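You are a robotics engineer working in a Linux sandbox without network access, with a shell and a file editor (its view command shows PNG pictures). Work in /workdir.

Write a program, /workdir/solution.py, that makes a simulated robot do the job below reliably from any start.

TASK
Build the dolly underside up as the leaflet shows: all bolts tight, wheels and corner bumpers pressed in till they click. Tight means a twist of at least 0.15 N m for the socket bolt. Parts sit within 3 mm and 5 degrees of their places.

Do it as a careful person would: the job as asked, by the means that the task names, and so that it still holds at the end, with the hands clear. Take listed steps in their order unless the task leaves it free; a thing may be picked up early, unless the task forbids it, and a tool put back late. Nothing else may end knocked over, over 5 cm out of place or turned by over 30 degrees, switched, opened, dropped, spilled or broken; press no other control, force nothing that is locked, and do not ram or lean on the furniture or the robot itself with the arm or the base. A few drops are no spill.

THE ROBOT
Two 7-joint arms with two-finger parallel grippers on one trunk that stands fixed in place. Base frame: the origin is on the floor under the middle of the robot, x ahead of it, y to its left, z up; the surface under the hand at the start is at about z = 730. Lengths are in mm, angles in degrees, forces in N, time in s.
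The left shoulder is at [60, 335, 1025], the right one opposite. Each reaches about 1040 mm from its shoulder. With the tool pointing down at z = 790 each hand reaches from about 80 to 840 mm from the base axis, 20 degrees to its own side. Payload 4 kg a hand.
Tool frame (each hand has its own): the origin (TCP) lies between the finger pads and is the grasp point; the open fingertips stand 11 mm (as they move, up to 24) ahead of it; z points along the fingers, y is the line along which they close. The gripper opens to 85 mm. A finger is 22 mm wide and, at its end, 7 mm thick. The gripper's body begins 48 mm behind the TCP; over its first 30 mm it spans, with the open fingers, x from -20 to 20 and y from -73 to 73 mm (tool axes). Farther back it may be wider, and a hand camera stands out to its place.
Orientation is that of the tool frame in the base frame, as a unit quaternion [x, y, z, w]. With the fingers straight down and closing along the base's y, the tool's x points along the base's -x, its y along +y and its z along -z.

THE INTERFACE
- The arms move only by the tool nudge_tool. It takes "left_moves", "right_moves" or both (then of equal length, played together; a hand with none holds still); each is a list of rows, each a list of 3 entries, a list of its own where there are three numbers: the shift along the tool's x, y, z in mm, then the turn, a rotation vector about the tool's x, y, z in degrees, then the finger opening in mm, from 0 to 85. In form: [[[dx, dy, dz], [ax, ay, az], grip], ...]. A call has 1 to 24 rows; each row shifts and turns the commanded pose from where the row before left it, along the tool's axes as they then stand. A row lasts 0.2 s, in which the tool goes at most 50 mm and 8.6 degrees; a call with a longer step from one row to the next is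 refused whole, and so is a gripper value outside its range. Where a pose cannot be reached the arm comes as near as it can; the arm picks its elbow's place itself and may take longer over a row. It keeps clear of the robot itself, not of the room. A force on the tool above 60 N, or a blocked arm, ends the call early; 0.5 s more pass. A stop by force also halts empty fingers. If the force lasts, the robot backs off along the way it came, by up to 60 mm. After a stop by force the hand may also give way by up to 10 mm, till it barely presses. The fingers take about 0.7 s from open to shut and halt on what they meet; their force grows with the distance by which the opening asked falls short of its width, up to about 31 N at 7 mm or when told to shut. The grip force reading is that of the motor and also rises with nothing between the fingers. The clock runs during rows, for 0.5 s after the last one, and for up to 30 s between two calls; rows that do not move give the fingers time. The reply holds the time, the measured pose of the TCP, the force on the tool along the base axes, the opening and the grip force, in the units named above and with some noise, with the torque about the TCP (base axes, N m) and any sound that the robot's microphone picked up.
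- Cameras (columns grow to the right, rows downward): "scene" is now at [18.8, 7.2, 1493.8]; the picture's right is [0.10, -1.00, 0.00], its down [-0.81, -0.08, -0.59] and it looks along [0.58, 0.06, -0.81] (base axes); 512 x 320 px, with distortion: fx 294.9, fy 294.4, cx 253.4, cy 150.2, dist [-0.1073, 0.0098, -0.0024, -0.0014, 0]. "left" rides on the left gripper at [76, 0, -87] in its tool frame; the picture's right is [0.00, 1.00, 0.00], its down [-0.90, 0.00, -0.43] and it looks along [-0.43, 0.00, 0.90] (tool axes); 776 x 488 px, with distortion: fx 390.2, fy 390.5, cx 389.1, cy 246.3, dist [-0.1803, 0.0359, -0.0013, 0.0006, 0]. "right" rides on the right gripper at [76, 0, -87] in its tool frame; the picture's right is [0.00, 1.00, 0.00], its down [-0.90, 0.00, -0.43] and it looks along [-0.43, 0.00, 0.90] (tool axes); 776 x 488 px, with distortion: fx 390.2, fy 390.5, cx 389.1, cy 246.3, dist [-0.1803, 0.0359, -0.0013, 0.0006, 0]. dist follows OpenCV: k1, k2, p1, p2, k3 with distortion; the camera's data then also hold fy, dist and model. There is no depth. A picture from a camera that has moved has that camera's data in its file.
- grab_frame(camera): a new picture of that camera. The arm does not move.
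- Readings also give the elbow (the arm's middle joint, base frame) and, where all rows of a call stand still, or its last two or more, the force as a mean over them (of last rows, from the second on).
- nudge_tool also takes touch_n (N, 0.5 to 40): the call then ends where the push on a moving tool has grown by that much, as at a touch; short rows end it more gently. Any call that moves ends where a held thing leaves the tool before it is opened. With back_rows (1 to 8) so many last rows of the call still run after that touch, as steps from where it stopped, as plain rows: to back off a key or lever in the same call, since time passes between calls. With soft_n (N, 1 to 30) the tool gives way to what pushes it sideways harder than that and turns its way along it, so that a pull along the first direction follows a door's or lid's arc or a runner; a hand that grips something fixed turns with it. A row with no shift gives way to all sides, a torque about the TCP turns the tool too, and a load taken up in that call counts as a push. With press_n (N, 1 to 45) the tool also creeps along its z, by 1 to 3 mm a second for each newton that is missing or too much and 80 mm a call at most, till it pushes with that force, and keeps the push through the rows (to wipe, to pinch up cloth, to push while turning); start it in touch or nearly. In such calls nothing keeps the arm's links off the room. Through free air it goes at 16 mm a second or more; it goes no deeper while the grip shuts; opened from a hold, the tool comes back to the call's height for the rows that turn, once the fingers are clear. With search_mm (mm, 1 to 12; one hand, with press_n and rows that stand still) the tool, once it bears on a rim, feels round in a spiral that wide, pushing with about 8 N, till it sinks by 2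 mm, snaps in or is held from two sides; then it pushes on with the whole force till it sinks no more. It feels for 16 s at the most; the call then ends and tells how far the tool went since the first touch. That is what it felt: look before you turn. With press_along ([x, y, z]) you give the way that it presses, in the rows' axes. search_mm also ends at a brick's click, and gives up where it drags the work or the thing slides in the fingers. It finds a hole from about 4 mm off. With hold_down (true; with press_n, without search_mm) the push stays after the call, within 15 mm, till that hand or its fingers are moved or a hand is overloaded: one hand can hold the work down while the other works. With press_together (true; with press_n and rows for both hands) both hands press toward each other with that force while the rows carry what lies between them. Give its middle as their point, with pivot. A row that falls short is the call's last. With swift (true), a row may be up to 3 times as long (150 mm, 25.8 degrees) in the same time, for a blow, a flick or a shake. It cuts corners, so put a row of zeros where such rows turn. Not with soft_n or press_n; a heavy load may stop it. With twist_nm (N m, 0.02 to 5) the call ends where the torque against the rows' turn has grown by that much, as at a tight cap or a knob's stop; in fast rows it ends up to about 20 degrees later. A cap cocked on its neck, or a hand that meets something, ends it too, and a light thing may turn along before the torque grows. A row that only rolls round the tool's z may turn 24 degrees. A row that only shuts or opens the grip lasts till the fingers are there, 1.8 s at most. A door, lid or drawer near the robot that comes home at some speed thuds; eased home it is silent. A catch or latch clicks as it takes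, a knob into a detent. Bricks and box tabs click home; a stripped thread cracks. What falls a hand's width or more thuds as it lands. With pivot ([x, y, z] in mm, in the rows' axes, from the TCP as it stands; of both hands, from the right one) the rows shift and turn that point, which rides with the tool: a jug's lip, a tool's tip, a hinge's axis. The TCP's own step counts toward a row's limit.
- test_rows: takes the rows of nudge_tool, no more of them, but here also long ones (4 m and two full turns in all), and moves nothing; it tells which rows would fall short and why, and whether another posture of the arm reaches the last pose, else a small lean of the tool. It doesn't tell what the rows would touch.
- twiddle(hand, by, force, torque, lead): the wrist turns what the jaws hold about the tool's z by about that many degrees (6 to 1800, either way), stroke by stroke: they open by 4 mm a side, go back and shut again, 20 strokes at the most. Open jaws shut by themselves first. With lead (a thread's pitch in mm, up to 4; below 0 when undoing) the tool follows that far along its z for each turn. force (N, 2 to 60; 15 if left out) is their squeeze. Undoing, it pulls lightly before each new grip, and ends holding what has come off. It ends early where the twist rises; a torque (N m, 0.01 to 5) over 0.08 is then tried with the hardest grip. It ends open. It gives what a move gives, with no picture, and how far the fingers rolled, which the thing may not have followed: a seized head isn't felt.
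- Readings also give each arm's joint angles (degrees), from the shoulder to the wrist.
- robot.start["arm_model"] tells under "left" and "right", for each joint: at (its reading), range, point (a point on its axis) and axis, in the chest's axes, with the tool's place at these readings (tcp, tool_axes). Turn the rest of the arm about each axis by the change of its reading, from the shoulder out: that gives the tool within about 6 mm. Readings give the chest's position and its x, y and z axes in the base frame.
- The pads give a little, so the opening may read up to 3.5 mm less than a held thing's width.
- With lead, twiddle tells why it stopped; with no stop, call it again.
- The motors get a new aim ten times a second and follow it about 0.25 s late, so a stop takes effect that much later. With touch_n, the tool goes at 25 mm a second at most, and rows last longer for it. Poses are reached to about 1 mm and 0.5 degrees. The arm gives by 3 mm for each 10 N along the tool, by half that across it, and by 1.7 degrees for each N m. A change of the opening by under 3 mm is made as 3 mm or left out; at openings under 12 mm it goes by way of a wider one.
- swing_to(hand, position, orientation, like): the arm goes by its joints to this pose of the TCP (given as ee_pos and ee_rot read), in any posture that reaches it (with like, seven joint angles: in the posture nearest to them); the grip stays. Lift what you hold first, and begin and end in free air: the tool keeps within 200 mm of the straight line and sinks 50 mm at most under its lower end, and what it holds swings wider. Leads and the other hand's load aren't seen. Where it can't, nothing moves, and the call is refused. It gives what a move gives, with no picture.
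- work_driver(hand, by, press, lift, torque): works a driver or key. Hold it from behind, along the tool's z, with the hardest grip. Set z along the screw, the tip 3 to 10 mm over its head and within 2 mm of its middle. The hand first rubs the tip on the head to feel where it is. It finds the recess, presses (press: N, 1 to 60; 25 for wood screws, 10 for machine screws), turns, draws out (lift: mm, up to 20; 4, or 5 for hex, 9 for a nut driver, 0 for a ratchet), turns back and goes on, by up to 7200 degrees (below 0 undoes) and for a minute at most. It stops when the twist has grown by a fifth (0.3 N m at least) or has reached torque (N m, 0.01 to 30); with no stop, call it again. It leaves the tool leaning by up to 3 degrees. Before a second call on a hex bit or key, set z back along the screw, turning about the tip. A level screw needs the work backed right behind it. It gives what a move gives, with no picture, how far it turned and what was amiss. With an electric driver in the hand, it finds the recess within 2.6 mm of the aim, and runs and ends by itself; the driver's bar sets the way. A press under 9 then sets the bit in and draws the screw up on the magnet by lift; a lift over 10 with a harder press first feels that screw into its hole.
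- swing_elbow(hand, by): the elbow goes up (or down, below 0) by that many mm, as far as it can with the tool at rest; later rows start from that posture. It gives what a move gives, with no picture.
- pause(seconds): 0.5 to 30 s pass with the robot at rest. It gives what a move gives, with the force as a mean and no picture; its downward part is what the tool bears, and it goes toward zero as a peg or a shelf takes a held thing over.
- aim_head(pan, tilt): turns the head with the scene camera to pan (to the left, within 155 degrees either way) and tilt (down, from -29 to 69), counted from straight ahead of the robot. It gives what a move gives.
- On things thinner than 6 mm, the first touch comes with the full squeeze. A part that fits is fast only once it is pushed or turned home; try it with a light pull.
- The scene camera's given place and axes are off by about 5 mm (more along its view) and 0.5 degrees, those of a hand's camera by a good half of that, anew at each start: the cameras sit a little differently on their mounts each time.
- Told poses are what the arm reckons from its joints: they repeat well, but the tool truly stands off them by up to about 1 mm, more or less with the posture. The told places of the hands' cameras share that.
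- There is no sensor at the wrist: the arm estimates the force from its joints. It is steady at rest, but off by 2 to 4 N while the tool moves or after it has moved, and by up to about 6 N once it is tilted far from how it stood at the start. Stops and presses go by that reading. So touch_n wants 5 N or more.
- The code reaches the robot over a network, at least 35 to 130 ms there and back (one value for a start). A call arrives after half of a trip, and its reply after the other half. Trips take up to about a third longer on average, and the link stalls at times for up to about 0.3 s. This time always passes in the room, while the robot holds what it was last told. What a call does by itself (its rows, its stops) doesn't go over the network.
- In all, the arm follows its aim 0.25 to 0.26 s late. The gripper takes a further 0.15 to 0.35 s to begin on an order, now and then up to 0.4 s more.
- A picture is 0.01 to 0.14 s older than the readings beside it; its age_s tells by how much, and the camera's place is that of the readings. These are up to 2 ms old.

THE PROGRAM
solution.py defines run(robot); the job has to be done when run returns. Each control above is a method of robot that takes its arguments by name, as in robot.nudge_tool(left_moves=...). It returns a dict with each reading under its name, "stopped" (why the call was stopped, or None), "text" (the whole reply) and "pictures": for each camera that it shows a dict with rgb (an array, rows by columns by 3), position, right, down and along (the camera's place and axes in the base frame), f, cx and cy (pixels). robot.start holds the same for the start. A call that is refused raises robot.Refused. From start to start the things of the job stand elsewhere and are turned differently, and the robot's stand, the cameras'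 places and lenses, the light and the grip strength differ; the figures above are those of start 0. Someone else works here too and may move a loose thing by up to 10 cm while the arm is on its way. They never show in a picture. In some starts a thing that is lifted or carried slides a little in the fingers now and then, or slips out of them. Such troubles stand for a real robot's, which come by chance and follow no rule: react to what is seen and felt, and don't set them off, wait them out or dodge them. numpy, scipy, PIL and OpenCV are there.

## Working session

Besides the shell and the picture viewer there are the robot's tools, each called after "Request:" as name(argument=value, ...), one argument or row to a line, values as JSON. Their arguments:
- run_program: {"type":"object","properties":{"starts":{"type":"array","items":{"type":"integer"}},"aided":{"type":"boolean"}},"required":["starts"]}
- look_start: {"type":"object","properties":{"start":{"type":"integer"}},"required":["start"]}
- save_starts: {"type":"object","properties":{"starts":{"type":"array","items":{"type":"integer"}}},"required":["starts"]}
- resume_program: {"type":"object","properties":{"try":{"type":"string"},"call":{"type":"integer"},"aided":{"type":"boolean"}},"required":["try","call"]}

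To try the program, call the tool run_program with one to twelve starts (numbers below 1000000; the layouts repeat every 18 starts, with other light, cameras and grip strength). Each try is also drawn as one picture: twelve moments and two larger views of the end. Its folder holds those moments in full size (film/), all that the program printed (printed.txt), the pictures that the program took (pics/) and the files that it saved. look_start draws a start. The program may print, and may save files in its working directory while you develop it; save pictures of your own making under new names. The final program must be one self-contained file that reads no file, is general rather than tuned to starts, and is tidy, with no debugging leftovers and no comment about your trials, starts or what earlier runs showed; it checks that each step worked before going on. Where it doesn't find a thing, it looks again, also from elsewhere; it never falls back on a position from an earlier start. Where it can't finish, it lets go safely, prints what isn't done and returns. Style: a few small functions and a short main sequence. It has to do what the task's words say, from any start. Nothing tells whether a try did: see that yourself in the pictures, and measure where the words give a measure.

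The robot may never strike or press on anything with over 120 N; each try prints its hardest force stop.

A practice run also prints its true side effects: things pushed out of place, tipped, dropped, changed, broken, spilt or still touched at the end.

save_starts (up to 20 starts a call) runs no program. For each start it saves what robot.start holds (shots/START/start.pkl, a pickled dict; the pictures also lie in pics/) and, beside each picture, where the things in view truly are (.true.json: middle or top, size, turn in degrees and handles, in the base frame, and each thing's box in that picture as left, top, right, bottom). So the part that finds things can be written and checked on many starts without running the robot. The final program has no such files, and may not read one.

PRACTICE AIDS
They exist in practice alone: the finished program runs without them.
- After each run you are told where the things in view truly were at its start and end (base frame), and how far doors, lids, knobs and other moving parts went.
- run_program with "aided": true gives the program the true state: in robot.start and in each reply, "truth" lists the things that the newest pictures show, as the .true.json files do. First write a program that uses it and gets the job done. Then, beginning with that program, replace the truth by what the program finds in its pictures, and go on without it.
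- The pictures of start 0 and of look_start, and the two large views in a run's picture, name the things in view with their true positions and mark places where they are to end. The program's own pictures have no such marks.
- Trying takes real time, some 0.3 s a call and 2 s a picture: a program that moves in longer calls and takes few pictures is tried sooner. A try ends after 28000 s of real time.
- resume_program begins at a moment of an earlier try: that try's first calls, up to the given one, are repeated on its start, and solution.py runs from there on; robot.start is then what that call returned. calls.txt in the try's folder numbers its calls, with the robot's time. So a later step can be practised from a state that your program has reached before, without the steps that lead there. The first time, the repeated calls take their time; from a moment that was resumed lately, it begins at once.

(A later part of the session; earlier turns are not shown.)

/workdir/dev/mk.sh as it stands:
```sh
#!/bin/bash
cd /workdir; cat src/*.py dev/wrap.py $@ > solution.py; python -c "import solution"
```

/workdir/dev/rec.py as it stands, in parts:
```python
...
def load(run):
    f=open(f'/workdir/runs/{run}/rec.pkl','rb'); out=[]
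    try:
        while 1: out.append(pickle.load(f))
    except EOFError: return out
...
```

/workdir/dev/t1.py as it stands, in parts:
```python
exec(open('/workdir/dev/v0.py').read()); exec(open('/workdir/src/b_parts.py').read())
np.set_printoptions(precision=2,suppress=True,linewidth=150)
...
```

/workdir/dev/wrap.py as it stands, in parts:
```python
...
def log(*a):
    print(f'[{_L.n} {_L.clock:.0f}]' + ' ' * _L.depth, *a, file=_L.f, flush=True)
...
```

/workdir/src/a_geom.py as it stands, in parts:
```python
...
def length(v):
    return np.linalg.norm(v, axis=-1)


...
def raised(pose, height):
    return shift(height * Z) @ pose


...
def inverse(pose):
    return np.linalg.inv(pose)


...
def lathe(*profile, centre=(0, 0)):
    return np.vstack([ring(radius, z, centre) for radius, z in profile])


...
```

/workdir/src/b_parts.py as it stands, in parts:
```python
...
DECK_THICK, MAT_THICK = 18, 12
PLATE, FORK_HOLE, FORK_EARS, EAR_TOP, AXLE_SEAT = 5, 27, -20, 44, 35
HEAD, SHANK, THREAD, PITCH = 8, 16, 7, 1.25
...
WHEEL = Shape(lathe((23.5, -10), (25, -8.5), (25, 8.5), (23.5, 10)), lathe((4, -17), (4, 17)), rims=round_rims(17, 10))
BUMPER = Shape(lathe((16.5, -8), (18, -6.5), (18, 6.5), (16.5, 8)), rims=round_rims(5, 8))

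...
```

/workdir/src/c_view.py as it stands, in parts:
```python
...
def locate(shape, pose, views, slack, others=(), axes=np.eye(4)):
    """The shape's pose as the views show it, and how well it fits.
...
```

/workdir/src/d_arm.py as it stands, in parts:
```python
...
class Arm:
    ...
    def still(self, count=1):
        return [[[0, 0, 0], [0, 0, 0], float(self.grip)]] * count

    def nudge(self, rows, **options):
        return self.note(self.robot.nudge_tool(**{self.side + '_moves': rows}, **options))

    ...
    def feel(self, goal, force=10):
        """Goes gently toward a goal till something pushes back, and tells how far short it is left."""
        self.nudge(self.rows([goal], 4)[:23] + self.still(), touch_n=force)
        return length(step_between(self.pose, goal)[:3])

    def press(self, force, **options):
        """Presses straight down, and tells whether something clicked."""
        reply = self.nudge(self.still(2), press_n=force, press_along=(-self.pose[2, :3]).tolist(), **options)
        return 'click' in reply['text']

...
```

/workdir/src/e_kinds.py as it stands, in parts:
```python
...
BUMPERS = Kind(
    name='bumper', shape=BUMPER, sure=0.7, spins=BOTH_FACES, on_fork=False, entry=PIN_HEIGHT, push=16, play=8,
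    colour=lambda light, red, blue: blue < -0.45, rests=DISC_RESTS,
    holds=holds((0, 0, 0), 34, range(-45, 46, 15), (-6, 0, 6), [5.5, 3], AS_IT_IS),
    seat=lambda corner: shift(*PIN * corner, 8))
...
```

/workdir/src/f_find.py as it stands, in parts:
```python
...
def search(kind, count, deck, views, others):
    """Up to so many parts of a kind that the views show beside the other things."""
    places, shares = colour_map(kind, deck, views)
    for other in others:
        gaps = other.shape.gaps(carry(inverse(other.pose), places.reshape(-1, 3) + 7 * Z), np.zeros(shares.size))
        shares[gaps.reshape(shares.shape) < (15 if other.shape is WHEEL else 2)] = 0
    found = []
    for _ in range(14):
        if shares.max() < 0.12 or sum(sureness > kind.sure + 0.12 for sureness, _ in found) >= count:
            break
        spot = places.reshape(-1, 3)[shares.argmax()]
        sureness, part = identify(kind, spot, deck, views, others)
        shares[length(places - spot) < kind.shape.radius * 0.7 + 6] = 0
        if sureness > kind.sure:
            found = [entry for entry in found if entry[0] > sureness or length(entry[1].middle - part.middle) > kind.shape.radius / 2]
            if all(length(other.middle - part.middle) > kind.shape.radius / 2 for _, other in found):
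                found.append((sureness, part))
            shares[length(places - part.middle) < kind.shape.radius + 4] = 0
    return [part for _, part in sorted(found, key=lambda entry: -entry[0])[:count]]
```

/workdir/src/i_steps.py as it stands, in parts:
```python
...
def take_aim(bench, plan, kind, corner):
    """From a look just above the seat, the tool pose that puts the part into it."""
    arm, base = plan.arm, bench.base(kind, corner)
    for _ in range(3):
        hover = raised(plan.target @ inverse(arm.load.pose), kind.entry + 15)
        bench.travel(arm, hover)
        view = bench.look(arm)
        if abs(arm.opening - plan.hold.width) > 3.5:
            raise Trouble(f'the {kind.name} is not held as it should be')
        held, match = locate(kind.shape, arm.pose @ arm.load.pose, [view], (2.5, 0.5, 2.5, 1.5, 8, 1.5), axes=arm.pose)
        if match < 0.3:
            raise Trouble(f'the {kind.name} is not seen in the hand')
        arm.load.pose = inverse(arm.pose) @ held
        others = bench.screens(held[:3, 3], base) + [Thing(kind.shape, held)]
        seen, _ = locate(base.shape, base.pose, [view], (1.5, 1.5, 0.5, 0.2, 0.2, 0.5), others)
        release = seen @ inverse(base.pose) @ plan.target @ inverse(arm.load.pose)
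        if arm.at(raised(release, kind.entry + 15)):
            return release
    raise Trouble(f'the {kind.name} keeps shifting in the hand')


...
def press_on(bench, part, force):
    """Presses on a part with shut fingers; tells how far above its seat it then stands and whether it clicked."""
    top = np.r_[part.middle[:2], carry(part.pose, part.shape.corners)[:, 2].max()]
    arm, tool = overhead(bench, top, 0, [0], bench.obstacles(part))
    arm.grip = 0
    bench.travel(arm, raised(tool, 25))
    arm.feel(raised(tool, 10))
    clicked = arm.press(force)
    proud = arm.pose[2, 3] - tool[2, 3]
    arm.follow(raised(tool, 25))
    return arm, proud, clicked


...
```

View /workdir/start0/pics/000_scene.png

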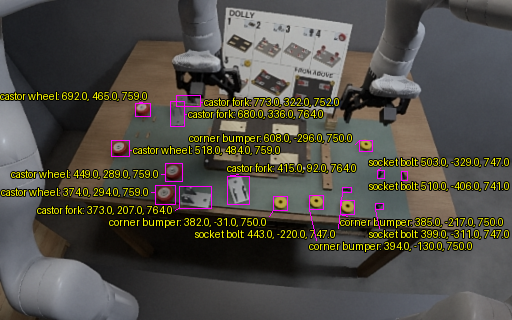

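```bash
cd /workdir && ls start0 start0/pics runs/013_start0 | head -60; cut -c1-230 runs/013_start3/log.txt | grep -vE "identify|> (pick|put_in|take_aim|examine)" | sed -n 1,140p
```

```text
runs/013_start0:
calls.txt
film
film.png
log.txt
pics
printed.txt
rec.pkl
solution.py
state141.pkl
state179.pkl
state54.pkl
state77.pkl

start0:
pics

start0/pics:
000_left.json
000_left.png
000_right.json
000_right.png
000_scene.json
000_scene.png
[1 6] swing_to left {} [400.1, 500.4, 1030.1] F [0.6, 0.6, -0.2] w 85.1 
[2 21] swing_to right {} [400.2, -499.6, 1030.2] F [-1.2, -0.4, -1.1] w 85.1 
[27 46] < calibrate ([535.3   0.4 760.1],0.71) [-0.8  1.3  6.4 -0.2  0.1 -0. ]
[54 79] < calibrate ([533.9   0.2 760. ],0.71) [-1.8 -2.  -1.2  0.   0.4 -0.5]
[54 79] stock wh[692.  417.9 747.1]/21 wh[548.5 460.4 749. ]/21 wh[339.2 460.2 748. ]/21 wh[442.  462.8 753.2]/39 bu[ 517.3 -402.7  750.9]/4 bu[ 588.  -433.3  751. ]/4 bu[ 380.7 -456.   748.5]/44 bu[ 365.6 -322.5  750.4]/2 fo[642.
[54 79] > install fork (1,-1)
[54 79]  < choose Plan(right 2.7 at [393.8 254.4 763.7] tilt 1>0 w31.2 hold [20.   0.  38.3] to [592.9 -85.5 755.1])
[60 98]  < examine [392.9 255.6 763.8]/1
[66 108]  < pick w 30.8 miss [-0.3  0.   0. ]
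[69 113]    locate fork 0.58 [0.2 0.5 0.5 0.2 0.2 0.1]
[69 113]    locate deck 0.72 [-0.4 -0.1  0.2  0.   0.1 -0.1]
[69 113]   < take_aim [ 591.9 -105.6  794.1]
[72 117]   nudge_tool right {'press_n': 12} [592.9, -105.6, 794.0] F [-2.8, -2.7, 5.2] w 30.8 
[74 120]  < put_in False
[77 121]   locate fork 0.70 [-0.5  0.   0.  -0.1  0.4 -0.1]
[77 121]  < seated [592.2 -85.6 755.1]
[77 121] > install fork (-1,1)
[77 121]  < choose Plan(left 2.5 at [632.9 224.4 763.6] tilt 0>0 w31.2 hold [-20.    0.   38.3] to [476.3  86.1 755. ])
[85 132]  < examine [632.6 224.  763.5]/0
[91 143]  < pick w 31.1 miss [0.2 0.  0.1]
[95 152]    locate fork 0.58 [-1.1 -0.1  1.5 -1.2 -1.8  0.6]
[95 152]    locate deck 0.74 [ 0.7 -0.2  0.2 -0.   0.1  0. ]
[95 152]   < take_aim [477.4 106.2 795.8]
[98 155]   nudge_tool left {'press_n': 12} [477.5, 105.5, 794.6] F [0.3, -1.5, 0.3] w 31.1 
[100 158]  < put_in False
[103 159]   locate fork 0.57 [ 1.2 -0.5 -1.4 -0.8  0.1 -0.1]
[103 159]  < seated [477.5  85.4 753.5]
[103 159] > install wheel (1,-1)
[103 159]  < choose Plan(left 3.6 at [442.  462.8 753.2] tilt 21>30 w50 hold [ 0.   0.  12.7] to [ 592.9 -105.5  790.1])
[109 166]  < examine [442.  462.8 753. ]/39
[115 176]  < pick w 49.6 miss [-0.6  0.   0.3]
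[119 185]    locate wheel 0.66 [ 0.4  0.3 -1.2  1.1 -0.2  0.4]
[119 185]    locate fork 0.42 [-0.1  0.8  0.9 -0.3 -0.3 -0.2]
[119 185]   < take_aim [ 586.6 -105.1  801.2]
[122 188]   nudge_tool left {'press_n': 12} [586.5, -105.1, 806.1] F [-1.6, 1.4, -0.7] w 49.6 
[124 191]  < put_in False
[124 191]  > click_home wheel (1,-1)
[124 191]   > press_on [ 592.9 -105.5  790.1]/90 38
[130 203]    nudge_tool right {'press_n': 38} [593.3, -104.6, 837.4] F [-0.9, -2.0, -0.8] w 0.0 
[131 204]   < press_on (right,-1.80,False)
[131 204]   > press_on [ 592.9 -105.5  790.1]/90 45
[135 209]    nudge_tool right {'press_n': 45} [593.9, -105.1, 837.4] F [-0.1, -1.1, -0.4] w 0.0 
[136 210]   < press_on (right,-1.80,False)
[136 210]  < click_home right
[136 210] > install wheel (-1,1)
[136 210]  < choose Plan(left 4.7 at [548.5 460.4 749. ] tilt 39>30 w50 hold [ 4.   0.  12.7] to [476.2 106.1 789.9])
[144 220]  < examine [548.6 462.2 748.6]/23
[150 231]  < pick w 49.6 miss [ 0.2  0.  -0. ]
[153 236]    locate wheel 0.85 [ 1.   0.3 -2.3  0.  -0.8 -0.2]
[153 236]    locate fork 0.86 [-0.1  0.2  0.1  0.  -0.2  0.2]
[153 236]   < take_aim [485.9 106.1 796.4]
[156 239]   nudge_tool left {'press_n': 12} [485.7, 105.7, 804.1] F [1.5, -0.1, 0.8] w 49.6 
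[158 242]  < put_in False
[158 242]  > click_home wheel (-1,1)
[158 242]   > press_on [476.2 106.1 789.9]/90 38
[162 246]    nudge_tool left {'press_n': 38} [477.2, 105.8, 837.9] F [-0.1, -0.7, 2.2] w 0.0 
[163 248]   < press_on (left,-1.12,False)
[163 248]   > press_on [476.2 106.1 789.9]/90 45
[167 252]    nudge_tool left {'press_n': 45} [476.8, 106.4, 837.7] F [0.6, 1.3, 2.1] w 0.0 
[168 253]   < press_on (left,-1.32,False)
[168 253]  < click_home left
[168 253] > install bumper (1,-1)
[168 253]  < choose Plan(right 4.0 at [ 588.  -433.3  751. ] tilt 4>0 w34 hold [ 0.  0. 20.] to [ 633.  -142.4  768.2])
[176 265]  < examine [ 588.2 -433.6  750.9]/4
[182 275]  < pick w 32.5 miss [ 0.1  0.  -0.7]
[185 279]    locate bumper 0.58 [-2.6 -0.1  3.9  1.9  1.  -0.1]
[185 279]    locate deck 0.74 [-0.2 -0.   0.  -0.1  0.3 -0.1]
[185 279]   < take_aim [ 631.3 -139.9  791.3]
[188 282]   nudge_tool right {'press_n': 16} [632.0, -141.2, 802.5] F [-3.5, -2.5, 7.4] w 32.8 
[189 292]   nudge_tool right {'press_n': 16, 'search_mm': 3} [629.5, -142.8, 790.0] F [-0.5, -0.1, 0.0] w 36.1 the right tool went since the first touch: [-2.5, -1.9, -12.3] | stopped in row 2 (right hand): it sank and bears again
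[191 294]  < put_in False
[191 294]  > click_home bumper (1,-1)
[191 294]   > press_on [ 633.  -142.4  768.2]/0 38
[195 299]    nudge_tool right {'press_n': 38} [633.2, -142.3, 800.9] F [0.1, -1.8, 3.6] w 0.0 
[196 300]   < press_on (right,0.65,False)
[196 300]   > press_on [ 633.  -142.4  768.2]/0 45
[200 304]    nudge_tool right {'press_n': 45} [633.0, -142.6, 801.0] F [0.4, -2.0, 4.9] w 0.0 
[201 305]   < press_on (right,0.75,False)
[201 305]  < click_home right
[201 305] > install bumper (-1,1)
[201 305]  < choose Plan(right 4.3 at [ 517.3 -402.7  750.9] tilt 4>0 w34 hold [ 0.  0. 20.] to [436.1 143.  767.9])
[207 312]  < examine [ 517.5 -402.7  750.7]/3
[213 322]  < pick w 32.5 miss [ 0.2  0.  -0.3]
[216 327]    locate bumper 0.53 [-2.8  0.1  4.1  0.7  0.4 -0.1]
[216 327]    locate deck 0.72 [ 0.5  0.3  0.3 -0.1 -0.1 -0. ]
[216 327]   < take_aim [435.6 146.  791.7]
[219 330]   nudge_tool right {'press_n': 16} [435.5, 146.2, 803.5] F [-1.8, -4.5, 9.6] w 32.8 
[220 337]   nudge_tool right {'press_n': 16, 'search_mm': 3} [436.4, 142.7, 789.4] F [-0.9, -1.5, 1.4] w 36.1 the right tool went since the first touch: [1.0, -3.8, -14.0] | stopped in row 2 (right hand): it sank and bears again, 
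[222 340]  < put_in False
[222 340]  > click_home bumper (-1,1)
[222 340]   > press_on [436.1 143.  767.9]/0 38
[226 345]    nudge_tool right {'press_n': 38} [436.6, 143.4, 801.0] F [0.2, -2.5, 4.2] w 0.0 
[227 346]   < press_on (right,1.01,False)
[227 346]   > press_on [436.1 143.  767.9]/0 45
[231 350]    nudge_tool right {'press_n': 45} [436.2, 143.7, 801.1] F [-0.9, -2.7, 3.7] w 0.0 
[232 351]   < press_on (right,1.11,False)
[232 351]  < click_home right
[232 351] > install fork (-1,-1)
[232 351]  < choose Plan(left 2.6 at [642.3 300.5 763.6] tilt 10>10 w31.2 hold [-24.6   0.   34.4] to [476.9 -85.9 755.1])
[240 365]  < examine [641.1 300.1 764.1]/1
[246 375]  < pick w 31.1 miss [-0.1  0.  -0.4]
[249 379]    locate fork 0.45 [-0.7  0.4  0.5 -0.1 -0.1  0.1]
[249 379]    locate deck 0.71 [-0.2 -0.7  0.2  0.2  0.  -0.2]
[249 379]   < take_aim [ 476.7 -105.3  793.4]
[252 382]   nudge_tool left {'press_n': 12} [476.7, -105.8, 799.1] F [-1.7, 2.3, 7.3] w 31.1 
[253 396]   nudge_tool left {'press_n': 12, 'search_mm': 3} [478.1, -104.8, 794.0] F [1.2, 0.4, 0.2] w 31.1 the left tool went since the first touch: [1.1, 1.2, -5.1] | stopped in row 2 (left hand): it sank and bears again, or is 
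[255 399]  < put_in False
[258 400]   locate fork 0.52 [ 0.8 -0.7  0.3 -0.3  0.6 -0.1]
[258 400]  < seated [477.4 -86.7 755.4]
[258 400] > install bolt (-1,-1)
[258 400]  < choose Plan(left 6.4 at [348.1  61.  748.5] tilt 8>65 w13 hold [-9.6  0.  22.8] to [476.8 -58.9 767.1])
[264 414]  < examine [348.7  61.7 748.1]/75
[270 424]  < pick w 12.9 miss [ 0.5  0.  -0.1]
[274 431]    locate bolt 0.85 [-0.7  0.3  0.6 -0.1 -1.7 -0.2]
[274 431]    locate fork 0.68 [ 0.1 -2.1  0.2 -0.1 -0.1  0.2]
[274 431]   < take_aim [486.3 -44.7 782.7]
[277 434]   nudge_tool left {'press_n': 8} [486.5, -44.7, 790.0] F [0.9, 0.1, 1.2] w 12.9 
[278 452]   nudge_tool left {'press_n': 8, 'search_mm': 3} [487.0, -43.4, 781.9] F [2.6, -2.1, 7.9] w 12.9 the left tool went since the first touch: [0.6, 0.4, -1.1]
[280 455]  < put_in False
[280 455]  > tighten (-1,-1)
[286 460]    locate bolt 0.65 [ 0.7 -0.1  0.5  1.   0.4 -0.1]
[286 460]    locate bolt 0.50 [0.9 0.3 0.1 1.8 1.1 0.2]
[286 460]    locate bolt 0.47 [ 0.7  0.1  0.8  0.4  0.1 -0.3]
[286 460]   < seated [477.6 -59.1 767.5]
[291 525]   twiddle left {'by': 1800} [477.4, -59.1, 786.0] F [0.0, -0.1, -1.5] w 19.6 fingers rolled: 830.0 | strokes: 6
[298 532]    locate bolt 0.71 [ 0.3 -0.2 -1.6  1.9 -0.7  0.5]
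[298 532]    locate bolt 0.69 [ 0.4 -0.   1.3  1.5  0.1  0.7]
[298 532]    locate bolt 0.52 [0.3 0.1 0.3 0.2 0.  0.1]
[298 532]   < seated [477.  -59.2 765.5]
[303 597]   twiddle left {'by': 1800} [477.7, -59.5, 788.9] F [0.7, 1.0, -0.1] w 20.4 fingers rolled: 840.0 | strokes: 6
[310 604]    locate bolt 0.42 [1.  0.7 0.  0.  1.  0.2]
[310 604]    locate bolt 0.71 [ 0.4 -0.4 -1.4  1.  -0.2  0.3]
[310 604]    locate bolt 0.72 [ 0.5 -0.2  1.6  1.   0.1  0.2]
[310 604]   < seated [477.3 -59.2 761.6]
[315 683]   twiddle left {'by': 1800} [476.9, -59.0, 788.2] F [-0.3, 0.0, -0.7] w 18.8 fingers rolled: 661.0 | strokes: 8 | stopped: the twist at the wrist rose to the torque asked for
[316 684]   > press_on [476.8 -58.9 756.1]/0 8
[320 688]    nudge_tool left {'press_n': 8} [476.8, -58.8, 795.3] F [0.5, 1.5, -0.3] w 0.0 
[321 689]   < press_on (left,3.15,False)
[327 693]    locate bolt 0.43 [ 0.3 -0.2  0.4 -0.2  0.6  0.2]
[327 693]    locate bolt 0.62 [-0.2 -0.6 -2.6  1.2 -1.   0.4]
```

```bash
cd /workdir && rm -rf bak/s2 && cp -r src bak/s2 && python - <<'E'
import re
def sub(f,a,b):
    s=open(f).read(); assert s.count(a)==1,(f,a,s.count(a)); open(f,'w').write(s.replace(a,b))
sub('src/d_arm.py',"self.nudge(self.still(2), press_n","self.nudge(self.still(14), press_n")
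sub('src/b_parts.py',"5, 27, -20, 44, 35","5, 27, -20, 44, 34")
sub('src/b_parts.py',"lathe((16.5, -8), (18, -6.5), (18, 6.5), (16.5, 8))","lathe((16, -8), (18, -6), (18, 6), (16, 8))")
sub('src/i_steps.py',"""        held, match = locate(kind.shape, arm.pose @ arm.load.pose, [view], (2.5, 0.5, 2.5, 1.5, 8, 1.5), axes=arm.pose)
""","""        squash = np.diag([1, arm.opening / 36 if kind is BUMPERS else 1, 1, 1])
        held, match = locate(kind.shape, arm.pose @ arm.load.pose @ squash, [view], (2.5, 0.5, 2.5, 1.5, 8, 1.5), axes=arm.pose)
        held = held @ inverse(squash)
""")
sub('src/i_steps.py',"""    arm.feel(raised(tool, 10))
    clicked""","""    arm.feel(raised(tool, 5))
    clicked""")
sub('src/f_find.py',"""        if sureness > kind.sure:
            found = [""","""        if sureness > kind.sure and all(length(other.middle - part.middle) > 8 for other in others if other.shape is kind.shape):
            found = [""")
E
ls view | head -50; cat runs/013_start3/printed.txt | head -40; ls runs/013_start3/film
```

```text
a.png
b.png
c.png
cal.pkl
cal012_0.pkl
cal012_1.pkl
cal012_10.pkl
cal012_15.pkl
cal012_2.pkl
cal012_3.pkl
cal012_4.pkl
cal012_5.pkl
cal012_6.pkl
cal012_7.pkl
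cal012_8.pkl
cal012_9.pkl
left.png
loose0.pkl
loose1.pkl
loose10.pkl
loose15.pkl
loose2.pkl
loose3.pkl
loose4.pkl
loose5.pkl
loose6.pkl
loose7.pkl
loose8.pkl
loose9.pkl
o1.txt
o2.txt
right.png
sheet0.png
sheet1.png
bolt (-1, -1) the bolt does not get tight
Not done: fork at corner (1, 1), bolt at corner (1, -1), bolt at corner (1, 1), bolt at corner (-1, -1), bolt at corner (-1, 1), wheel at corner (1, 1), wheel at corner (-1, -1), bumper at corner (1, 1), bumper at corner (-1, -1)
clock 918 calls 445 cpu 49 real 975
00_0s.png
01_26s.png
02_53s.png
03_98s.png
04_126s.png
05_161s.png
06_202s.png
07_253s.png
08_312s.png
09_452s.png
10_719s.png
11_918s.png
```

```bash
cd /workdir && dev/mk.sh
```

```text
(no output)
```

Request:
run_program(
  starts=[0,1,2,3],
)

```text
start 0: the program ran to its end; ended at 781 s after 460 calls; force stops 0; side effects: none; picture: runs/014_start0/film.png
truly, at the start (base frame, mm): castor fork middle [415.0, 92.0, 764.0], turned 24.0 degrees; castor fork middle [373.0, 207.0, 764.0], turned -92.0 degrees; castor fork middle [680.0, 336.0, 764.0], turned -165.0 degrees; castor fork middle [773.0, 322.0, 752.0], turned 87.0 degrees; socket bolt middle [510.0, -406.0, 741.0], turned -141.0 degrees; castor wheel middle [692.0, 465.0, 759.0], turned 12.0 degrees; corner bumper middle [385.0, -217.0, 750.0], turned 158.0 degrees; socket bolt middle [503.0, -329.0, 747.0], turned 99.0 degrees; castor wheel middle [518.0, 484.0, 759.0], turned 113.0 degrees; corner bumper middle [382.0, -31.0, 750.0], turned -9.0 degrees; socket bolt middle [399.0, -311.0, 747.0], turned 3.0 degrees; castor wheel middle [449.0, 289.0, 759.0], turned 3.0 degrees; corner bumper middle [608.0, -296.0, 750.0], turned 159.0 degrees; socket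 bolt middle [443.0, -220.0, 747.0], turned 39.0 degrees; castor wheel middle [374.0, 294.0, 759.0], turned -54.0 degrees; corner bumper middle [394.0, -130.0, 750.0], turned 83.0 degrees
truly, at the end (base frame, mm): castor fork middle [643.0, -35.0, 777.0], turned 90.0 degrees; castor fork middle [528.0, -36.0, 777.0], turned 90.0 degrees; castor fork middle [643.0, 137.0, 777.0], turned -90.0 degrees; castor fork middle [773.0, 322.0, 752.0], turned 87.0 degrees; socket bolt middle [510.0, -406.0, 741.0], turned -144.0 degrees; castor wheel middle [692.0, 465.0, 759.0], turned 12.0 degrees; corner bumper middle [385.0, -217.0, 750.0], turned 158.0 degrees; socket bolt middle [504.0, -329.0, 747.0], turned 99.0 degrees; castor wheel middle [518.0, 484.0, 759.0], turned 113.0 degrees; corner bumper middle [382.0, -31.0, 750.0], turned -9.0 degrees; socket bolt middle [399.0, -311.0, 747.0], turned 3.0 degrees; castor wheel middle [449.0, 289.0, 759.0], turned 3.0 degrees; corner bumper middle [608.0, -296.0, 750.0], turned 159.0 degrees; socket bolt middle [443.0, -220.0, 747.0], turned 39.0 degrees; castor wheel middle [374.0, 294.0, 759.0], turned -54.0 degrees; corner bumper middle [394.0, -130.0, 750.0], turned 83.0 degrees
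fork at corner (-1, 1): it found no way there; nothing moved
fork at corner (-1, 1): no fork can be got at
fork at corner (-1, 1): it found no way there; nothing moved
fork at corner (-1, 1): it found no way there; nothing moved
fork at corner (-1, 1): it found no way there; nothing moved
fork at corner (-1, 1): it found no way there; nothing moved
Not done: fork at corner (-1, 1), bolt at corner (1, -1), bolt at corner (1, 1), bolt at corner (-1, -1), bolt at corner (-1, 1), wheel at corner (1, -1), wheel at corner (1, 1), wheel at corner (-1, -1), wheel at corner (-1, 1), bumper at corner (1, -1), bumper at corner (1, 1), bumper at corner (-1, -1), bumper at corner (-1, 1)
clock 781 calls 460 cpu 190 real 726

start 1: the program ran to its end; ended at 685 s after 481 calls; force stops 0; side effects: none; picture: runs/014_start1/film.png
truly, at the start (base frame, mm): castor fork middle [500.0, 390.0, 764.0], turned -35.0 degrees; castor fork middle [483.0, 499.0, 764.0], turned -95.0 degrees; castor fork middle [857.0, 374.0, 752.0], turned -92.0 degrees; castor fork middle [716.0, 320.0, 764.0], turned -130.0 degrees; socket bolt middle [546.0, -202.0, 747.0], turned -22.0 degrees; castor wheel middle [469.0, 291.0, 759.0], turned -72.0 degrees; corner bumper middle [486.0, -67.0, 750.0], turned 117.0 degrees; socket bolt middle [493.0, 114.0, 747.0], turned 118.0 degrees; castor wheel middle [638.0, 523.0, 759.0], turned 49.0 degrees; corner bumper middle [647.0, -261.0, 750.0], turned 24.0 degrees; socket bolt middle [476.0, -225.0, 747.0], turned 69.0 degrees; castor wheel middle [530.0, 217.0, 759.0], turned 77.0 degrees; corner bumper middle [682.0, -328.0, 750.0], turned 178.0 degrees; socket bolt middle [511.0, 143.0, 747.0], turned -39.0 degrees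; castor wheel middle [840.0, 524.0, 749.0], turned -156.0 degrees; corner bumper middle [486.0, -1.0, 750.0], turned 62.0 degrees
truly, at the end (base frame, mm): castor fork middle [628.0, 13.0, 777.0], turned 90.0 degrees; castor fork middle [744.0, 187.0, 779.0], turned -90.0 degrees; castor fork middle [628.0, 186.0, 777.0], turned -90.0 degrees; castor fork middle [744.0, 14.0, 777.0], turned 90.0 degrees; socket bolt middle [744.0, 41.0, 763.0], turned 171.0 degrees; castor wheel middle [469.0, 291.0, 759.0], turned -72.0 degrees; corner bumper middle [486.0, -67.0, 750.0], turned 117.0 degrees; socket bolt middle [493.0, 114.0, 747.0], turned 118.0 degrees; castor wheel middle [638.0, 523.0, 759.0], turned 49.0 degrees; corner bumper middle [647.0, -261.0, 750.0], turned 24.0 degrees; socket bolt middle [476.0, -225.0, 747.0], turned 69.0 degrees; castor wheel middle [530.0, 217.0, 759.0], turned 77.0 degrees; corner bumper middle [682.0, -328.0, 750.0], turned 178.0 degrees; socket bolt middle [511.0, 143.0, 747.0], turned -39.0 degrees; castor wheel middle [840.0, 524.0, 749.0], turned -156.0 degrees; corner bumper middle [486.0, -1.0, 750.0], turned 62.0 degrees
fork at corner (-1, 1): the fork is not in its seat
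bolt at corner (1, -1): no hand can get over that place
bolt at corner (1, -1): no hand can get over that place
bolt at corner (1, -1): no hand can get over that place
bolt at corner (1, -1): no hand can get over that place
bolt at corner (1, -1): no hand can get over that place
bolt at corner (1, -1): no hand can get over that place
Not done: bolt at corner (1, -1), bolt at corner (1, 1), bolt at corner (-1, -1), bolt at corner (-1, 1), wheel at corner (1, -1), wheel at corner (1, 1), wheel at corner (-1, -1), wheel at corner (-1, 1), bumper at corner (1, -1), bumper at corner (1, 1), bumper at corner (-1, -1), bumper at corner (-1, 1)
clock 684 calls 481 cpu 122 real 646

start 2: the program ran to its end; ended at 771 s after 566 calls; force stops 0; side effects: none; picture: runs/014_start2/film.png
truly, at the start (base frame, mm): castor fork middle [523.0, 422.0, 764.0], turned -118.0 degrees; castor fork middle [825.0, 530.0, 764.0], turned 111.0 degrees; castor fork middle [698.0, 366.0, 764.0], turned -96.0 degrees; castor fork middle [790.0, 335.0, 764.0], turned 31.0 degrees; socket bolt middle [545.0, 27.0, 747.0], turned 3.0 degrees; castor wheel middle [482.0, 198.0, 759.0], turned -37.0 degrees; corner bumper middle [508.0, -237.0, 750.0], turned -20.0 degrees; socket bolt middle [634.0, -140.0, 747.0], turned 100.0 degrees; castor wheel middle [722.0, 561.0, 749.0], turned 98.0 degrees; corner bumper middle [485.0, -70.0, 750.0], turned 148.0 degrees; socket bolt middle [532.0, -144.0, 747.0], turned 164.0 degrees; castor wheel middle [588.0, 328.0, 759.0], turned 72.0 degrees; corner bumper middle [607.0, -196.0, 750.0], turned -144.0 degrees; socket bolt middle [541.0, 157.0, 747.0], turned 75.0 degrees; castor wheel middle [548.0, 519.0, 759.0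], turned -14.0 degrees; corner bumper middle [494.0, -295.0, 750.0], turned 10.0 degrees
truly, at the end (base frame, mm): castor fork middle [628.0, 13.0, 777.0], turned 90.0 degrees; castor fork middle [628.0, 186.0, 777.0], turned -90.0 degrees; castor fork middle [744.0, 14.0, 777.0], turned 90.0 degrees; castor fork middle [744.0, 186.0, 779.0], turned -90.0 degrees; socket bolt middle [545.0, 27.0, 747.0], turned 3.0 degrees; castor wheel middle [482.0, 198.0, 759.0], turned -37.0 degrees; corner bumper middle [508.0, -237.0, 750.0], turned -20.0 degrees; socket bolt middle [634.0, -140.0, 747.0], turned 100.0 degrees; castor wheel middle [722.0, 561.0, 749.0], turned 98.0 degrees; corner bumper middle [485.0, -70.0, 750.0], turned 148.0 degrees; socket bolt middle [532.0, -144.0, 747.0], turned 164.0 degrees; castor wheel middle [588.0, 328.0, 759.0], turned 72.0 degrees; corner bumper middle [607.0, -196.0, 750.0], turned -144.0 degrees; socket bolt middle [744.0, 41.0, 763.0], turned 127.0 degrees; castor wheel middle [548.0, 519.0, 759.0], turned -14.0 degrees; corner bumper middle [494.0, -295.0, 750.0], turned 10.0 degrees
fork at corner (1, 1): the fork is not where it was
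fork at corner (-1, 1): the fork is not in its seat
bolt at corner (1, -1): no hand can get over that place
bolt at corner (1, -1): no hand can get over that place
bolt at corner (1, -1): no hand can get over that place
bolt at corner (1, -1): no hand can get over that place
bolt at corner (1, -1): no hand can get over that place
bolt at corner (1, -1): no hand can get over that place
Not done: bolt at corner (1, -1), bolt at corner (1, 1), bolt at corner (-1, -1), bolt at corner (-1, 1), wheel at corner (1, -1), wheel at corner (1, 1), wheel at corner (-1, -1), wheel at corner (-1, 1), bumper at corner (1, -1), bumper at corner (1, 1), bumper at corner (-1, -1), bumper at corner (-1, 1)
clock 771 calls 566 cpu 130 real 729

start 3: the program ran to its end; ended at 1862 s after 811 calls; force stops 0; side effects: none; picture: runs/014_start3/film.png
truly, at the start (base frame, mm): castor fork middle [364.0, -29.0, 764.0], turned 143.0 degrees; castor fork middle [393.0, 255.0, 764.0], turned -32.0 degrees; castor fork middle [632.0, 223.0, 764.0], turned 14.0 degrees; castor fork middle [642.0, 300.0, 764.0], turned 165.0 degrees; socket bolt middle [358.0, -108.0, 747.0], turned 43.0 degrees; castor wheel middle [340.0, 460.0, 749.0], turned -16.0 degrees; corner bumper middle [381.0, -455.0, 748.0], turned 119.0 degrees; socket bolt middle [374.0, -386.0, 747.0], turned 98.0 degrees; castor wheel middle [442.0, 462.0, 754.0], turned 107.0 degrees; corner bumper middle [366.0, -322.0, 750.0], turned 101.0 degrees; socket bolt middle [348.0, 61.0, 747.0], turned 175.0 degrees; castor wheel middle [548.0, 460.0, 749.0], turned 93.0 degrees; corner bumper middle [589.0, -434.0, 750.0], turned -51.0 degrees; socket bolt middle [345.0, -274.0, 747.0], turned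 175.0 degrees; castor wheel middle [690.0, 416.0, 749.0], turned -2.0 degrees; corner bumper middle [518.0, -403.0, 750.0], turned -132.0 degrees
truly, at the end (base frame, mm): castor fork middle [478.0, -85.0, 777.0], turned 90.0 degrees; castor fork middle [594.0, -86.0, 777.0], turned 90.0 degrees; castor fork middle [594.0, 86.0, 777.0], turned -90.0 degrees; castor fork middle [479.0, 86.0, 777.0], turned -90.0 degrees; castor wheel middle [479.0, 105.0, 789.0], turned 91.0 degrees; corner bumper middle [438.0, 144.0, 768.0], turned 121.0 degrees; castor wheel middle [594.0, -105.0, 789.0], turned -91.0 degrees; corner bumper middle [634.0, 144.0, 768.0], turned 0.0 degrees; castor wheel middle [595.0, 105.0, 789.0], turned 91.0 degrees; corner bumper middle [634.0, -142.0, 768.0], turned -92.0 degrees; socket bolt middle [594.0, 60.0, 756.0], turned 175.0 degrees; castor wheel middle [478.0, -104.0, 789.0], turned 86.0 degrees; corner bumper middle [438.0, -142.0, 768.0], turned -75.0 degrees; hex key middle [631.0, -235.0, 805.0], turned -90.0 degrees
wheel at corner (-1, -1): the wheel is not seen in the hand
bumper at corner (1, 1): the fingers closed on nothing
The dolly is built.
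clock 1862 calls 811 cpu 83 real 2487
```

```bash
cd /workdir && cat > dev/lg.sh <<'E'
#!/bin/bash
# lg.sh RUN lo hi : filtered log between call numbers
awk -v lo=${2:-0} -v hi=${3:-99999} '{n=substr($1,2)+0; if ($1 !~ /^\[/ || (n>=lo && n<=hi)) print}' /workdir/runs/$1/log.txt | grep -vE "identify|> (pick|put_in|take_aim|examine|press_on|click_home|tighten)|< click_home|< take_aim" | sed -E 's/nudge_tool //; s/the (left|right) tool went since the first touch/went/; s/stopped in row [0-9]+ \((left|right) hand\)/stop/; s/  +/ /g; s/\[ /[/g' | cut -c1-${W:-200}
E
chmod +x dev/lg.sh; dev/lg.sh 014_start3 130 | grep -vE "locate bolt .*" | head -150
```

```text
[137 217] < examine [641.5 300.2 764. ]/1
[143 227] < pick w 30.8 miss [0.4 0. 0.4]
[146 231] locate fork 0.55 [0. 0. 1. -0.8 -2.5 -0.3]
[146 231] locate deck 0.77 [0.3 0.2 0.2 0. -0. -0. ]
[149 237] left {'press_n': 12} [477.2, 102.9, 793.3] F [-2.4, 2.8, 11.5] w 30.8 
[151 240] < put_in False
[154 241] locate fork 0.54 [0.2 -0.2 1.1 1.5 0.4 -0. ]
[154 241] < seated [476.6 86.5 756.1]
[154 241] > install bolt (1,-1)
[154 241] < choose Plan(left 6.3 at [348.4 61. 748.4] tilt 8>65 w13 hold [-9.6 0. 22.8] to [592.9 -58.5 767.1])
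[160 252] < examine [348.8 61.9 748.2]/75
[166 262] < pick w 12.9 miss [-0.9 0. 0.1]
[170 268] locate fork 0.72 [-0.6 -1.9 0.2 -0. -0.2 0.3]
[173 274] left {'press_n': 8} [596.9, -43.4, 787.6] F [-0.3, 3.8, 8.4] w 12.9 
[175 277] < put_in False
[181 282] < seated [592.8 -59.5 767.7]
[186 347] twiddle left {'by': 1800} [592.6, -59.2, 789.2] F [0.0, -0.4, -0.9] w 19.6 fingers rolled: 820.0 | strokes: 6
[193 354] < seated [593.2 -59.2 764.7]
[198 419] twiddle left {'by': 1800} [593.3, -59.2, 787.6] F [-0.5, 1.2, -0.2] w 19.9 fingers rolled: 830.0 | strokes: 6
[205 426] < seated [593.5 -59. 761.9]
[210 484] twiddle left {'by': 1800} [593.1, -59.9, 787.7] F [-0.6, 0.6, -0.6] w 20.7 fingers rolled: 535.0 | strokes: 6 | stopped: the twist at the wrist rose to the torque asked for
[215 492] left {'press_n': 8} [593.5, -58.4, 792.3] F [-1.8, 2.5, 7.9] w 0.0 
[216 493] < press_on (left,0.10,False)
[216 493] < tighten left
[216 493] > install bolt (1,1)
[216 493] < choose Plan(left 6.7 at [345.3 -273.6 748.1] tilt 62>15 w13 hold [-6.5 0. 24.9] to [592.6 59.5 767. ])
[222 503] < examine [345.4 -274.1 748.4]/75
[228 514] < pick w 12.9 miss [0.2 0. -0.1]
[231 519] locate fork 0.42 [0.7 -1.2 0.2 0.1 -0.1 -0.3]
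[234 525] left {'press_n': 8} [581.3, 51.6, 790.4] F [-2.9, 4.1, 7.5] w 12.9 
[236 528] < put_in False
[242 532] < seated [593. 58.7 767.2]
[247 596] twiddle left {'by': 1800} [593.5, 58.8, 787.8] F [0.9, 1.8, -0.4] w 19.6 fingers rolled: 800.0 | strokes: 5
[254 602] < seated [592.8 58.8 765.2]
[259 680] twiddle left {'by': 1800} [592.6, 58.7, 786.9] F [0.1, 1.6, -2.4] w 20.7 fingers rolled: 980.0 | strokes: 6
[266 686] < seated [593.1 59. 762. ]
[271 732] twiddle left {'by': 1800} [593.7, 58.8, 787.5] F [0.5, 1.4, -1.8] w 19.9 fingers rolled: 402.0 | strokes: 4 | stopped: the twist at the wrist rose to the torque asked for
[276 741] left {'press_n': 8} [592.8, 59.7, 792.3] F [-1.8, 2.5, 8.2] w 0.0 
[277 742] < press_on (left,0.20,False)
[277 742] < tighten left
[277 742] > install bolt (-1,-1)
[277 742] < choose Plan(left 7.1 at [357.6 -107.9 748. ] tilt 12>65 w13 hold [-6.6 0. 22.8] to [476.9 -58.9 767.1])
[283 749] < examine [357.3 -107.7 748.3]/75
[289 759] < pick w 12.9 miss [-0.2 0. -0. ]
[292 763] locate fork 0.68 [-0.6 -1.4 -0. -0.1 -0.1 0.1]
[295 769] left {'press_n': 8} [485.7, -44.1, 786.6] F [0.2, 3.0, 7.3] w 12.9 
[297 772] < put_in False
[303 777] < seated [476.8 -59.8 767.8]
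[308 842] twiddle left {'by': 1800} [476.7, -59.3, 787.4] F [0.0, 1.7, -1.2] w 19.6 fingers rolled: 840.0 | strokes: 6
[315 850] < seated [476.9 -59.3 764.3]
[320 915] twiddle left {'by': 1800} [477.4, -59.6, 789.5] F [0.6, 1.1, -0.8] w 18.5 fingers rolled: 840.0 | strokes: 6
[327 923] < seated [477.3 -59.5 761.3]
[332 978] twiddle left {'by': 1800} [477.1, -59.3, 787.6] F [0.6, 0.6, 1.4] w 18.8 fingers rolled: 493.0 | strokes: 6 | stopped: the twist at the wrist rose to the torque asked for
[337 987] left {'press_n': 8} [476.9, -59.3, 792.1] F [-1.2, 2.0, 8.1] w 0.0 
[338 988] < press_on (left,-0.07,False)
[338 988] < tighten left
[338 988] > install bolt (-1,1)
[338 988] < choose Plan(right 7.2 at [374.3 -386.6 748.5] tilt 10>65 w13 hold [-9.6 0. 22.8] to [476.6 59.1 767. ])
[347 1004] < examine [374.9 -386.5 748.3]/76
[353 1014] < pick w 12.9 miss [0.3 0. 0.3]
[357 1021] locate fork 0.67 [0.7 -1. -0.9 -0. -0.1 -0.2]
[360 1028] right {'press_n': 8} [481.7, 39.6, 783.5] F [-1.0, 1.4, 7.3] w 12.9 
[362 1031] < put_in False
[368 1036] < seated [477.1 58.2 766.6]
[373 1104] twiddle right {'by': 1800} [477.1, 58.2, 787.4] F [-2.1, -1.0, -1.1] w 19.6 fingers rolled: 970.0 | strokes: 6
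[381 1115] < seated [477. 58.8 764.1]
[386 1184] twiddle right {'by': 1800} [477.1, 59.2, 787.5] F [-1.1, -0.5, -0.1] w 18.5 fingers rolled: 970.0 | strokes: 6
[394 1195] < seated [476.9 58.9 761.7]
[399 1218] twiddle right {'by': 1800} [477.0, 58.7, 787.4] F [-2.9, -0.5, -2.7] w 18.8 fingers rolled: 214.0 | strokes: 3 | stopped: the twist at the wrist rose to the torque asked for
[404 1226] right {'press_n': 8} [476.4, 60.1, 791.7] F [-2.9, -2.5, 7.7] w 0.0 
[405 1227] < press_on (right,-0.37,False)
[405 1227] < tighten right
[405 1227] > install wheel (1,-1)
[405 1227] < choose Plan(left 3.5 at [442. 462.9 753.2] tilt 36>15 w50 hold [0. 0. 12.7] to [593. -105.5 789.1])
[414 1243] < examine [442. 466.2 746.5]/20
[420 1254] < pick w 49.6 miss [0.1 0. -0.7]
[423 1258] locate wheel 0.67 [1.5 0.2 -3.1 -0.1 0.3 0. ]
[423 1258] locate fork 0.79 [-0.5 -0.3 0.3 -0. -0.2 0. ]
[426 1264] left {'press_n': 12} [587.9, -106.3, 795.8] F [-5.0, 3.6, 12.1] w 49.6 
[428 1267] < put_in False
[435 1285] right {'press_n': 38} [594.2, -103.4, 836.9] F [-13.3, -5.1, 38.3] w 0.0 heard: snap
[436 1286] < press_on (right,-1.33,False)
[440 1293] right {'press_n': 45} [593.7, -105.1, 837.5] F [-16.5, -9.3, 44.9] w 0.0 
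[441 1294] < press_on (right,-0.73,False)
[441 1294] > install wheel (1,1)
[441 1294] < choose Plan(left 4.3 at [548.5 460.7 748.8] tilt 39>30 w50 hold [4. 0. 12.7] to [592.4 106.5 789. ])
[449 1305] < examine [548.7 466.6 746.6]/19
[455 1316] < pick w 49.6 miss [-0.1 0. 0.7]
[458 1321] locate wheel 0.70 [1.7 0.1 -3.1 -0.1 0.5 -0.1]
[458 1321] locate fork 0.82 [1.3 -1.4 -0. -0. -0. -0.1]
[461 1327] left {'press_n': 12} [588.5, 103.8, 796.9] F [-3.2, 1.1, 11.1] w 49.6 
[463 1330] < put_in False
[467 1337] left {'press_n': 38} [592.8, 104.2, 837.1] F [-12.2, 4.2, 38.3] w 0.0 heard: snap
[468 1338] < press_on (left,-0.96,False)
[472 1346] left {'press_n': 45} [592.5, 105.9, 837.7] F [-15.2, 7.1, 45.3] w 0.0 
[473 1347] < press_on (left,-0.36,False)
[473 1347] > install wheel (-1,-1)
[473 1347] < choose Plan(left 4.2 at [691.9 417.9 747.4] tilt 24>45 w50 hold [-4. 0. 12.7] to [477. -105.9 789.1])
[479 1352] < examine [694.8 416. 746.6]/19
[485 1362] < pick w 50.1 miss [-0.1 0. 0.7]
[489 1370] locate wheel 0.59 [-1.1 0.1 1. -1.5 1.4 -1.3]
[489 1370] locate fork 0.53 [-0.4 -0.3 1.3 -0.3 -0.3 -0.4]
[492 1372] locate wheel 0.57 [-0.1 0.1 0. -0.5 2. -0.2]
[492 1372] locate fork 0.44 [-0.2 1.2 1. -0. -0.3 0. ]
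[494 1376] left {'touch_n': 10} [472.1, -104.9, 821.2] F [-1.9, 1.8, -1.8] w 50.1 stop: the force on the tool changed by as much as was asked; 
[495 1379] left {'press_n': 12} [475.4, -105.3, 814.1] F [2.6, 0.9, 10.8] w 50.1 
[496 1388] left {'press_n': 12, 'search_mm': 3} [476.9, -106.0, 814.7] F [-1.1, 3.4, 0.0] w 50.1 went: [1.5, -0.9, 0.5] | stop: it sank and bears again, or is held from two sides; the commanded pose i
[500 1390] locate wheel 0.24 [-0.4 -0.1 0.9 0.4 -10.1 0.4]
[500 1390] TROUBLE the wheel is not seen in the hand
[500 1390] > recover wheel (-1,-1) 0
[500 1390] > lay_down left [350.1 -110.3 759.1]
[503 1397] left {'touch_n': 8} [357.1, -106.7, 775.3] F [1.7, -0.8, 1.7] w 50.1 stop: the force on the tool changed by as much as was asked; 
[553 1454] locate wheel 0.18 [1.9 -0.9 -0.7 0. 1.4 -0.9]
[553 1454] locate wheel 0.18 [2. 0.1 0.2 -0.5 -1.8 -0.4]
[553 1454] < seated None
[553 1454] stock wh[341.4 -118.4 759. ]/17 wh[339.2 464.1 746.5]/19 bu[517.7 -402.9 750.6]/3 bu[588.6 -433.5 750.9]/4 bu[380.5 -458.4 746.1]/35 bu[365.8 -322.5 750.1]/1
[553 1454] > install wheel (-1,-1)
[553 1454] < choose Plan(left 3.6 at [341.4 -118.4 759. ] tilt 28>45 w50 hold [0. 0. 12.7] to [477. -105.9 789.1])
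[561 1472] < examine [341.5 -118.4 759. ]/18
[567 1482] < pick w 50.1 miss [-0.3 0. -0.4]
[570 1486] locate wheel 0.65 [-0.3 -0. -1. -0.6 0.1 -0.6]
[570 1486] locate fork 0.51 [0.2 -0.5 1.3 -0.2 -0.2 -0.4]
[573 1492] left {'press_n': 12} [469.0, -105.8, 796.7] F [-2.9, 3.7, 12.8] w 50.1 heard: snap
[575 1496] < put_in False
[579 1504] left {'press_n': 38} [476.1, -105.8, 837.9] F [-9.0, 11.7, 37.2] w 0.0 
[580 1505] < press_on (left,-0.30,False)
[584 1512] left {'press_n': 45} [476.8, -105.8, 837.8] F [-11.5, 15.5, 46.1] w 0.0 
[585 1513] < press_on (left,-0.40,False)
[585 1513] > install wheel (-1,1)
[585 1513] < choose Plan(right 5.1 at [339.2 464.1 746.5] tilt 41>30 w50 hold [-4. 0. 12.7] to [476.4 106.1 788.9])
[594 1528] < examine [339.8 463.8 746.5]/19
[600 1538] < pick w 49.6 miss [0.5 0. 0.1]
[603 1544] locate wheel 0.74 [1.5 0.5 -1.5 -0.1 1.2 -0.4]
[603 1544] locate fork 0.44 [0.3 -1.1 0.3 0.2 -0.2 -0.2]
[606 1550] right {'press_n': 12} [470.5, 104.4, 807.8] F [0.9, -3.2, 10.4] w 49.6 
[607 1559] right {'press_n': 12, 'search_mm': 3} [469.7, 103.9, 804.7] F [-1.6, -1.7, -1.0] w 49.6 went: [-0.8, -0.4, -2.9] | stop: it sank and bears again, or is held from two sides; the commanded po
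[609 1562] < put_in False
[613 1570] right {'press_n': 38} [476.2, 107.7, 837.2] F [-8.9, -8.6, 38.2] w 0.0 heard: snap
[614 1570] < press_on (right,-0.83,False)
[618 1577] right {'press_n': 45} [476.8, 106.5, 837.3] F [-12.2, -13.4, 46.0] w 0.0 
[619 1578] < press_on (right,-0.73,False)
[619 1578] > install bumper (1,-1)
[619 1578] < choose Plan(right 4.0 at [588.6 -433.5 750.9] tilt 4>0 w34 hold [0. 0. 20.] to [633.1 -142.4 768.2])
[625 1587] < examine [588.6 -433.6 750.9]/4
[631 1598] < pick w 32.5 miss [1.1 0. -0.5]
[634 1601] locate bumper 0.68 [-0.8 0.5 1.5 -0.2 0.8 1.3]
[634 1601] locate deck 0.72 [-0.4 -0.3 -0.6 0.1 0.1 0.1]
[637 1607] right {'press_n': 16} [633.5, -142.2, 788.9] F [-4.0, -1.4, 15.0] w 35.3 
[639 1610] < put_in False
[643 1617] right {'press_n': 38} [634.5, -142.2, 799.7] F [-16.0, -6.8, 38.7] w 0.0 heard: snap
```

View /workdir/runs/014_start3/film.png

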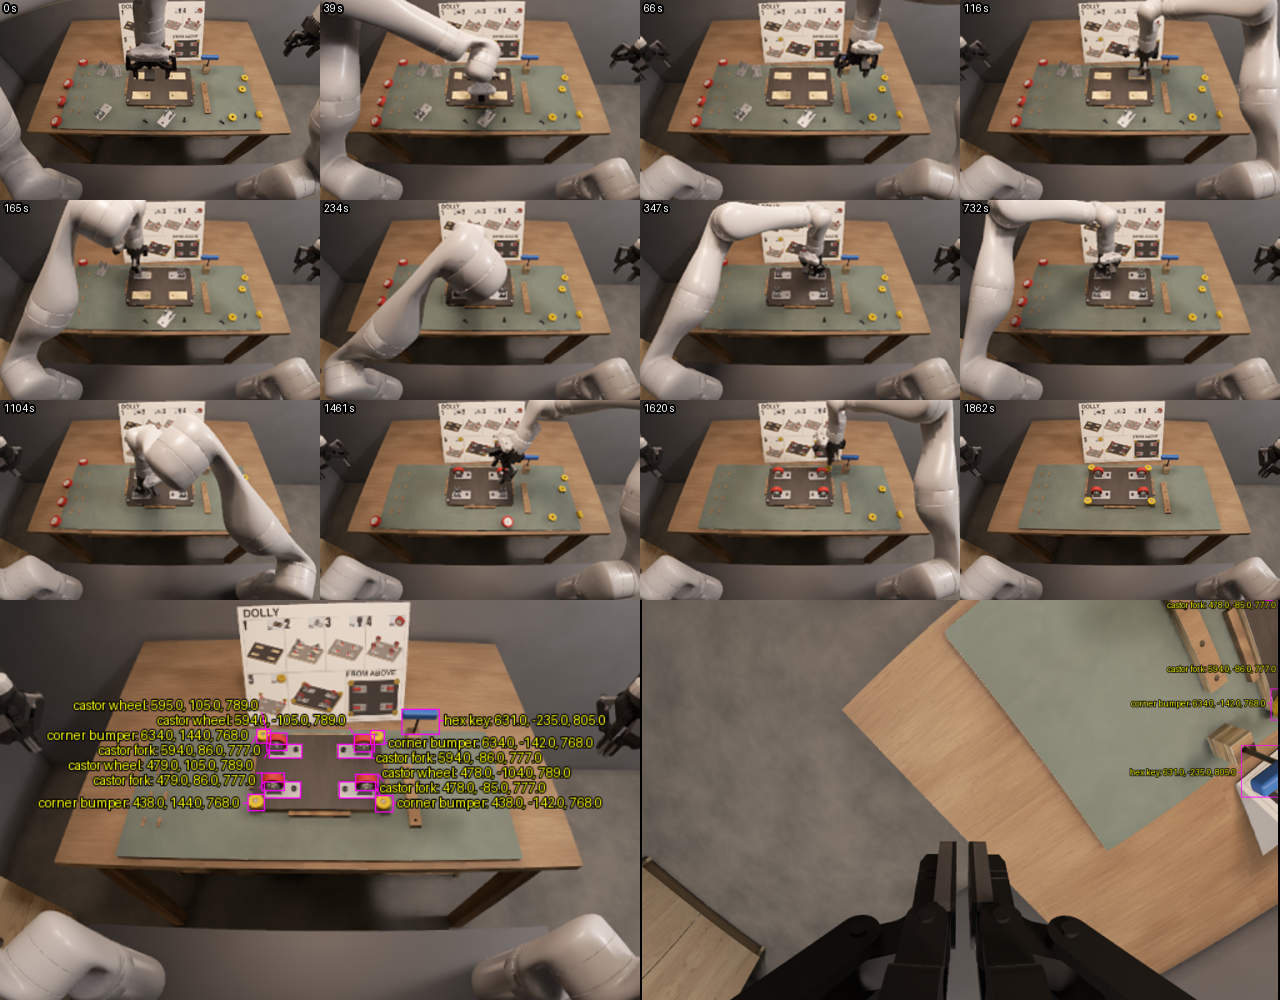

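```bash
cd /workdir && ls runs | head -30; ls runs/00*/pics | head -50; ls pics | head
```

```text
002_start1
003_start0
004_start0
005_start0
006_start0
007_start0
008_start0
009_start0
010_start0
011_start0
011_start1
011_start2
011_start3
011_start4
011_start5
012_start0
012_start1
012_start10
012_start15
012_start2
012_start3
012_start4
012_start5
012_start6
012_start7
012_start8
012_start9
013_start0
013_start3
014_start0
runs/002_start1/pics:
000_left.json
000_left.png
000_right.json
000_right.png
000_scene.json
000_scene.png

runs/003_start0/pics:
000_left.json
000_left.png
000_right.json
000_right.png
000_scene.json
000_scene.png
003_left.json
003_left.png

runs/004_start0/pics:
000_left.json
000_left.png
000_right.json
000_right.png
000_scene.json
000_scene.png
003_left.json
003_left.png
005_left.json
005_left.png
008_left.json
008_left.png
010_left.json
010_left.png
012_left.json
012_left.png
015_left.json
015_left.png
017_left.json
017_left.png
019_left.json
019_left.png
022_left.json
022_left.png
024_right.json
024_right.png
026_right.json
026_right.png
029_right.json
029_right.png
```

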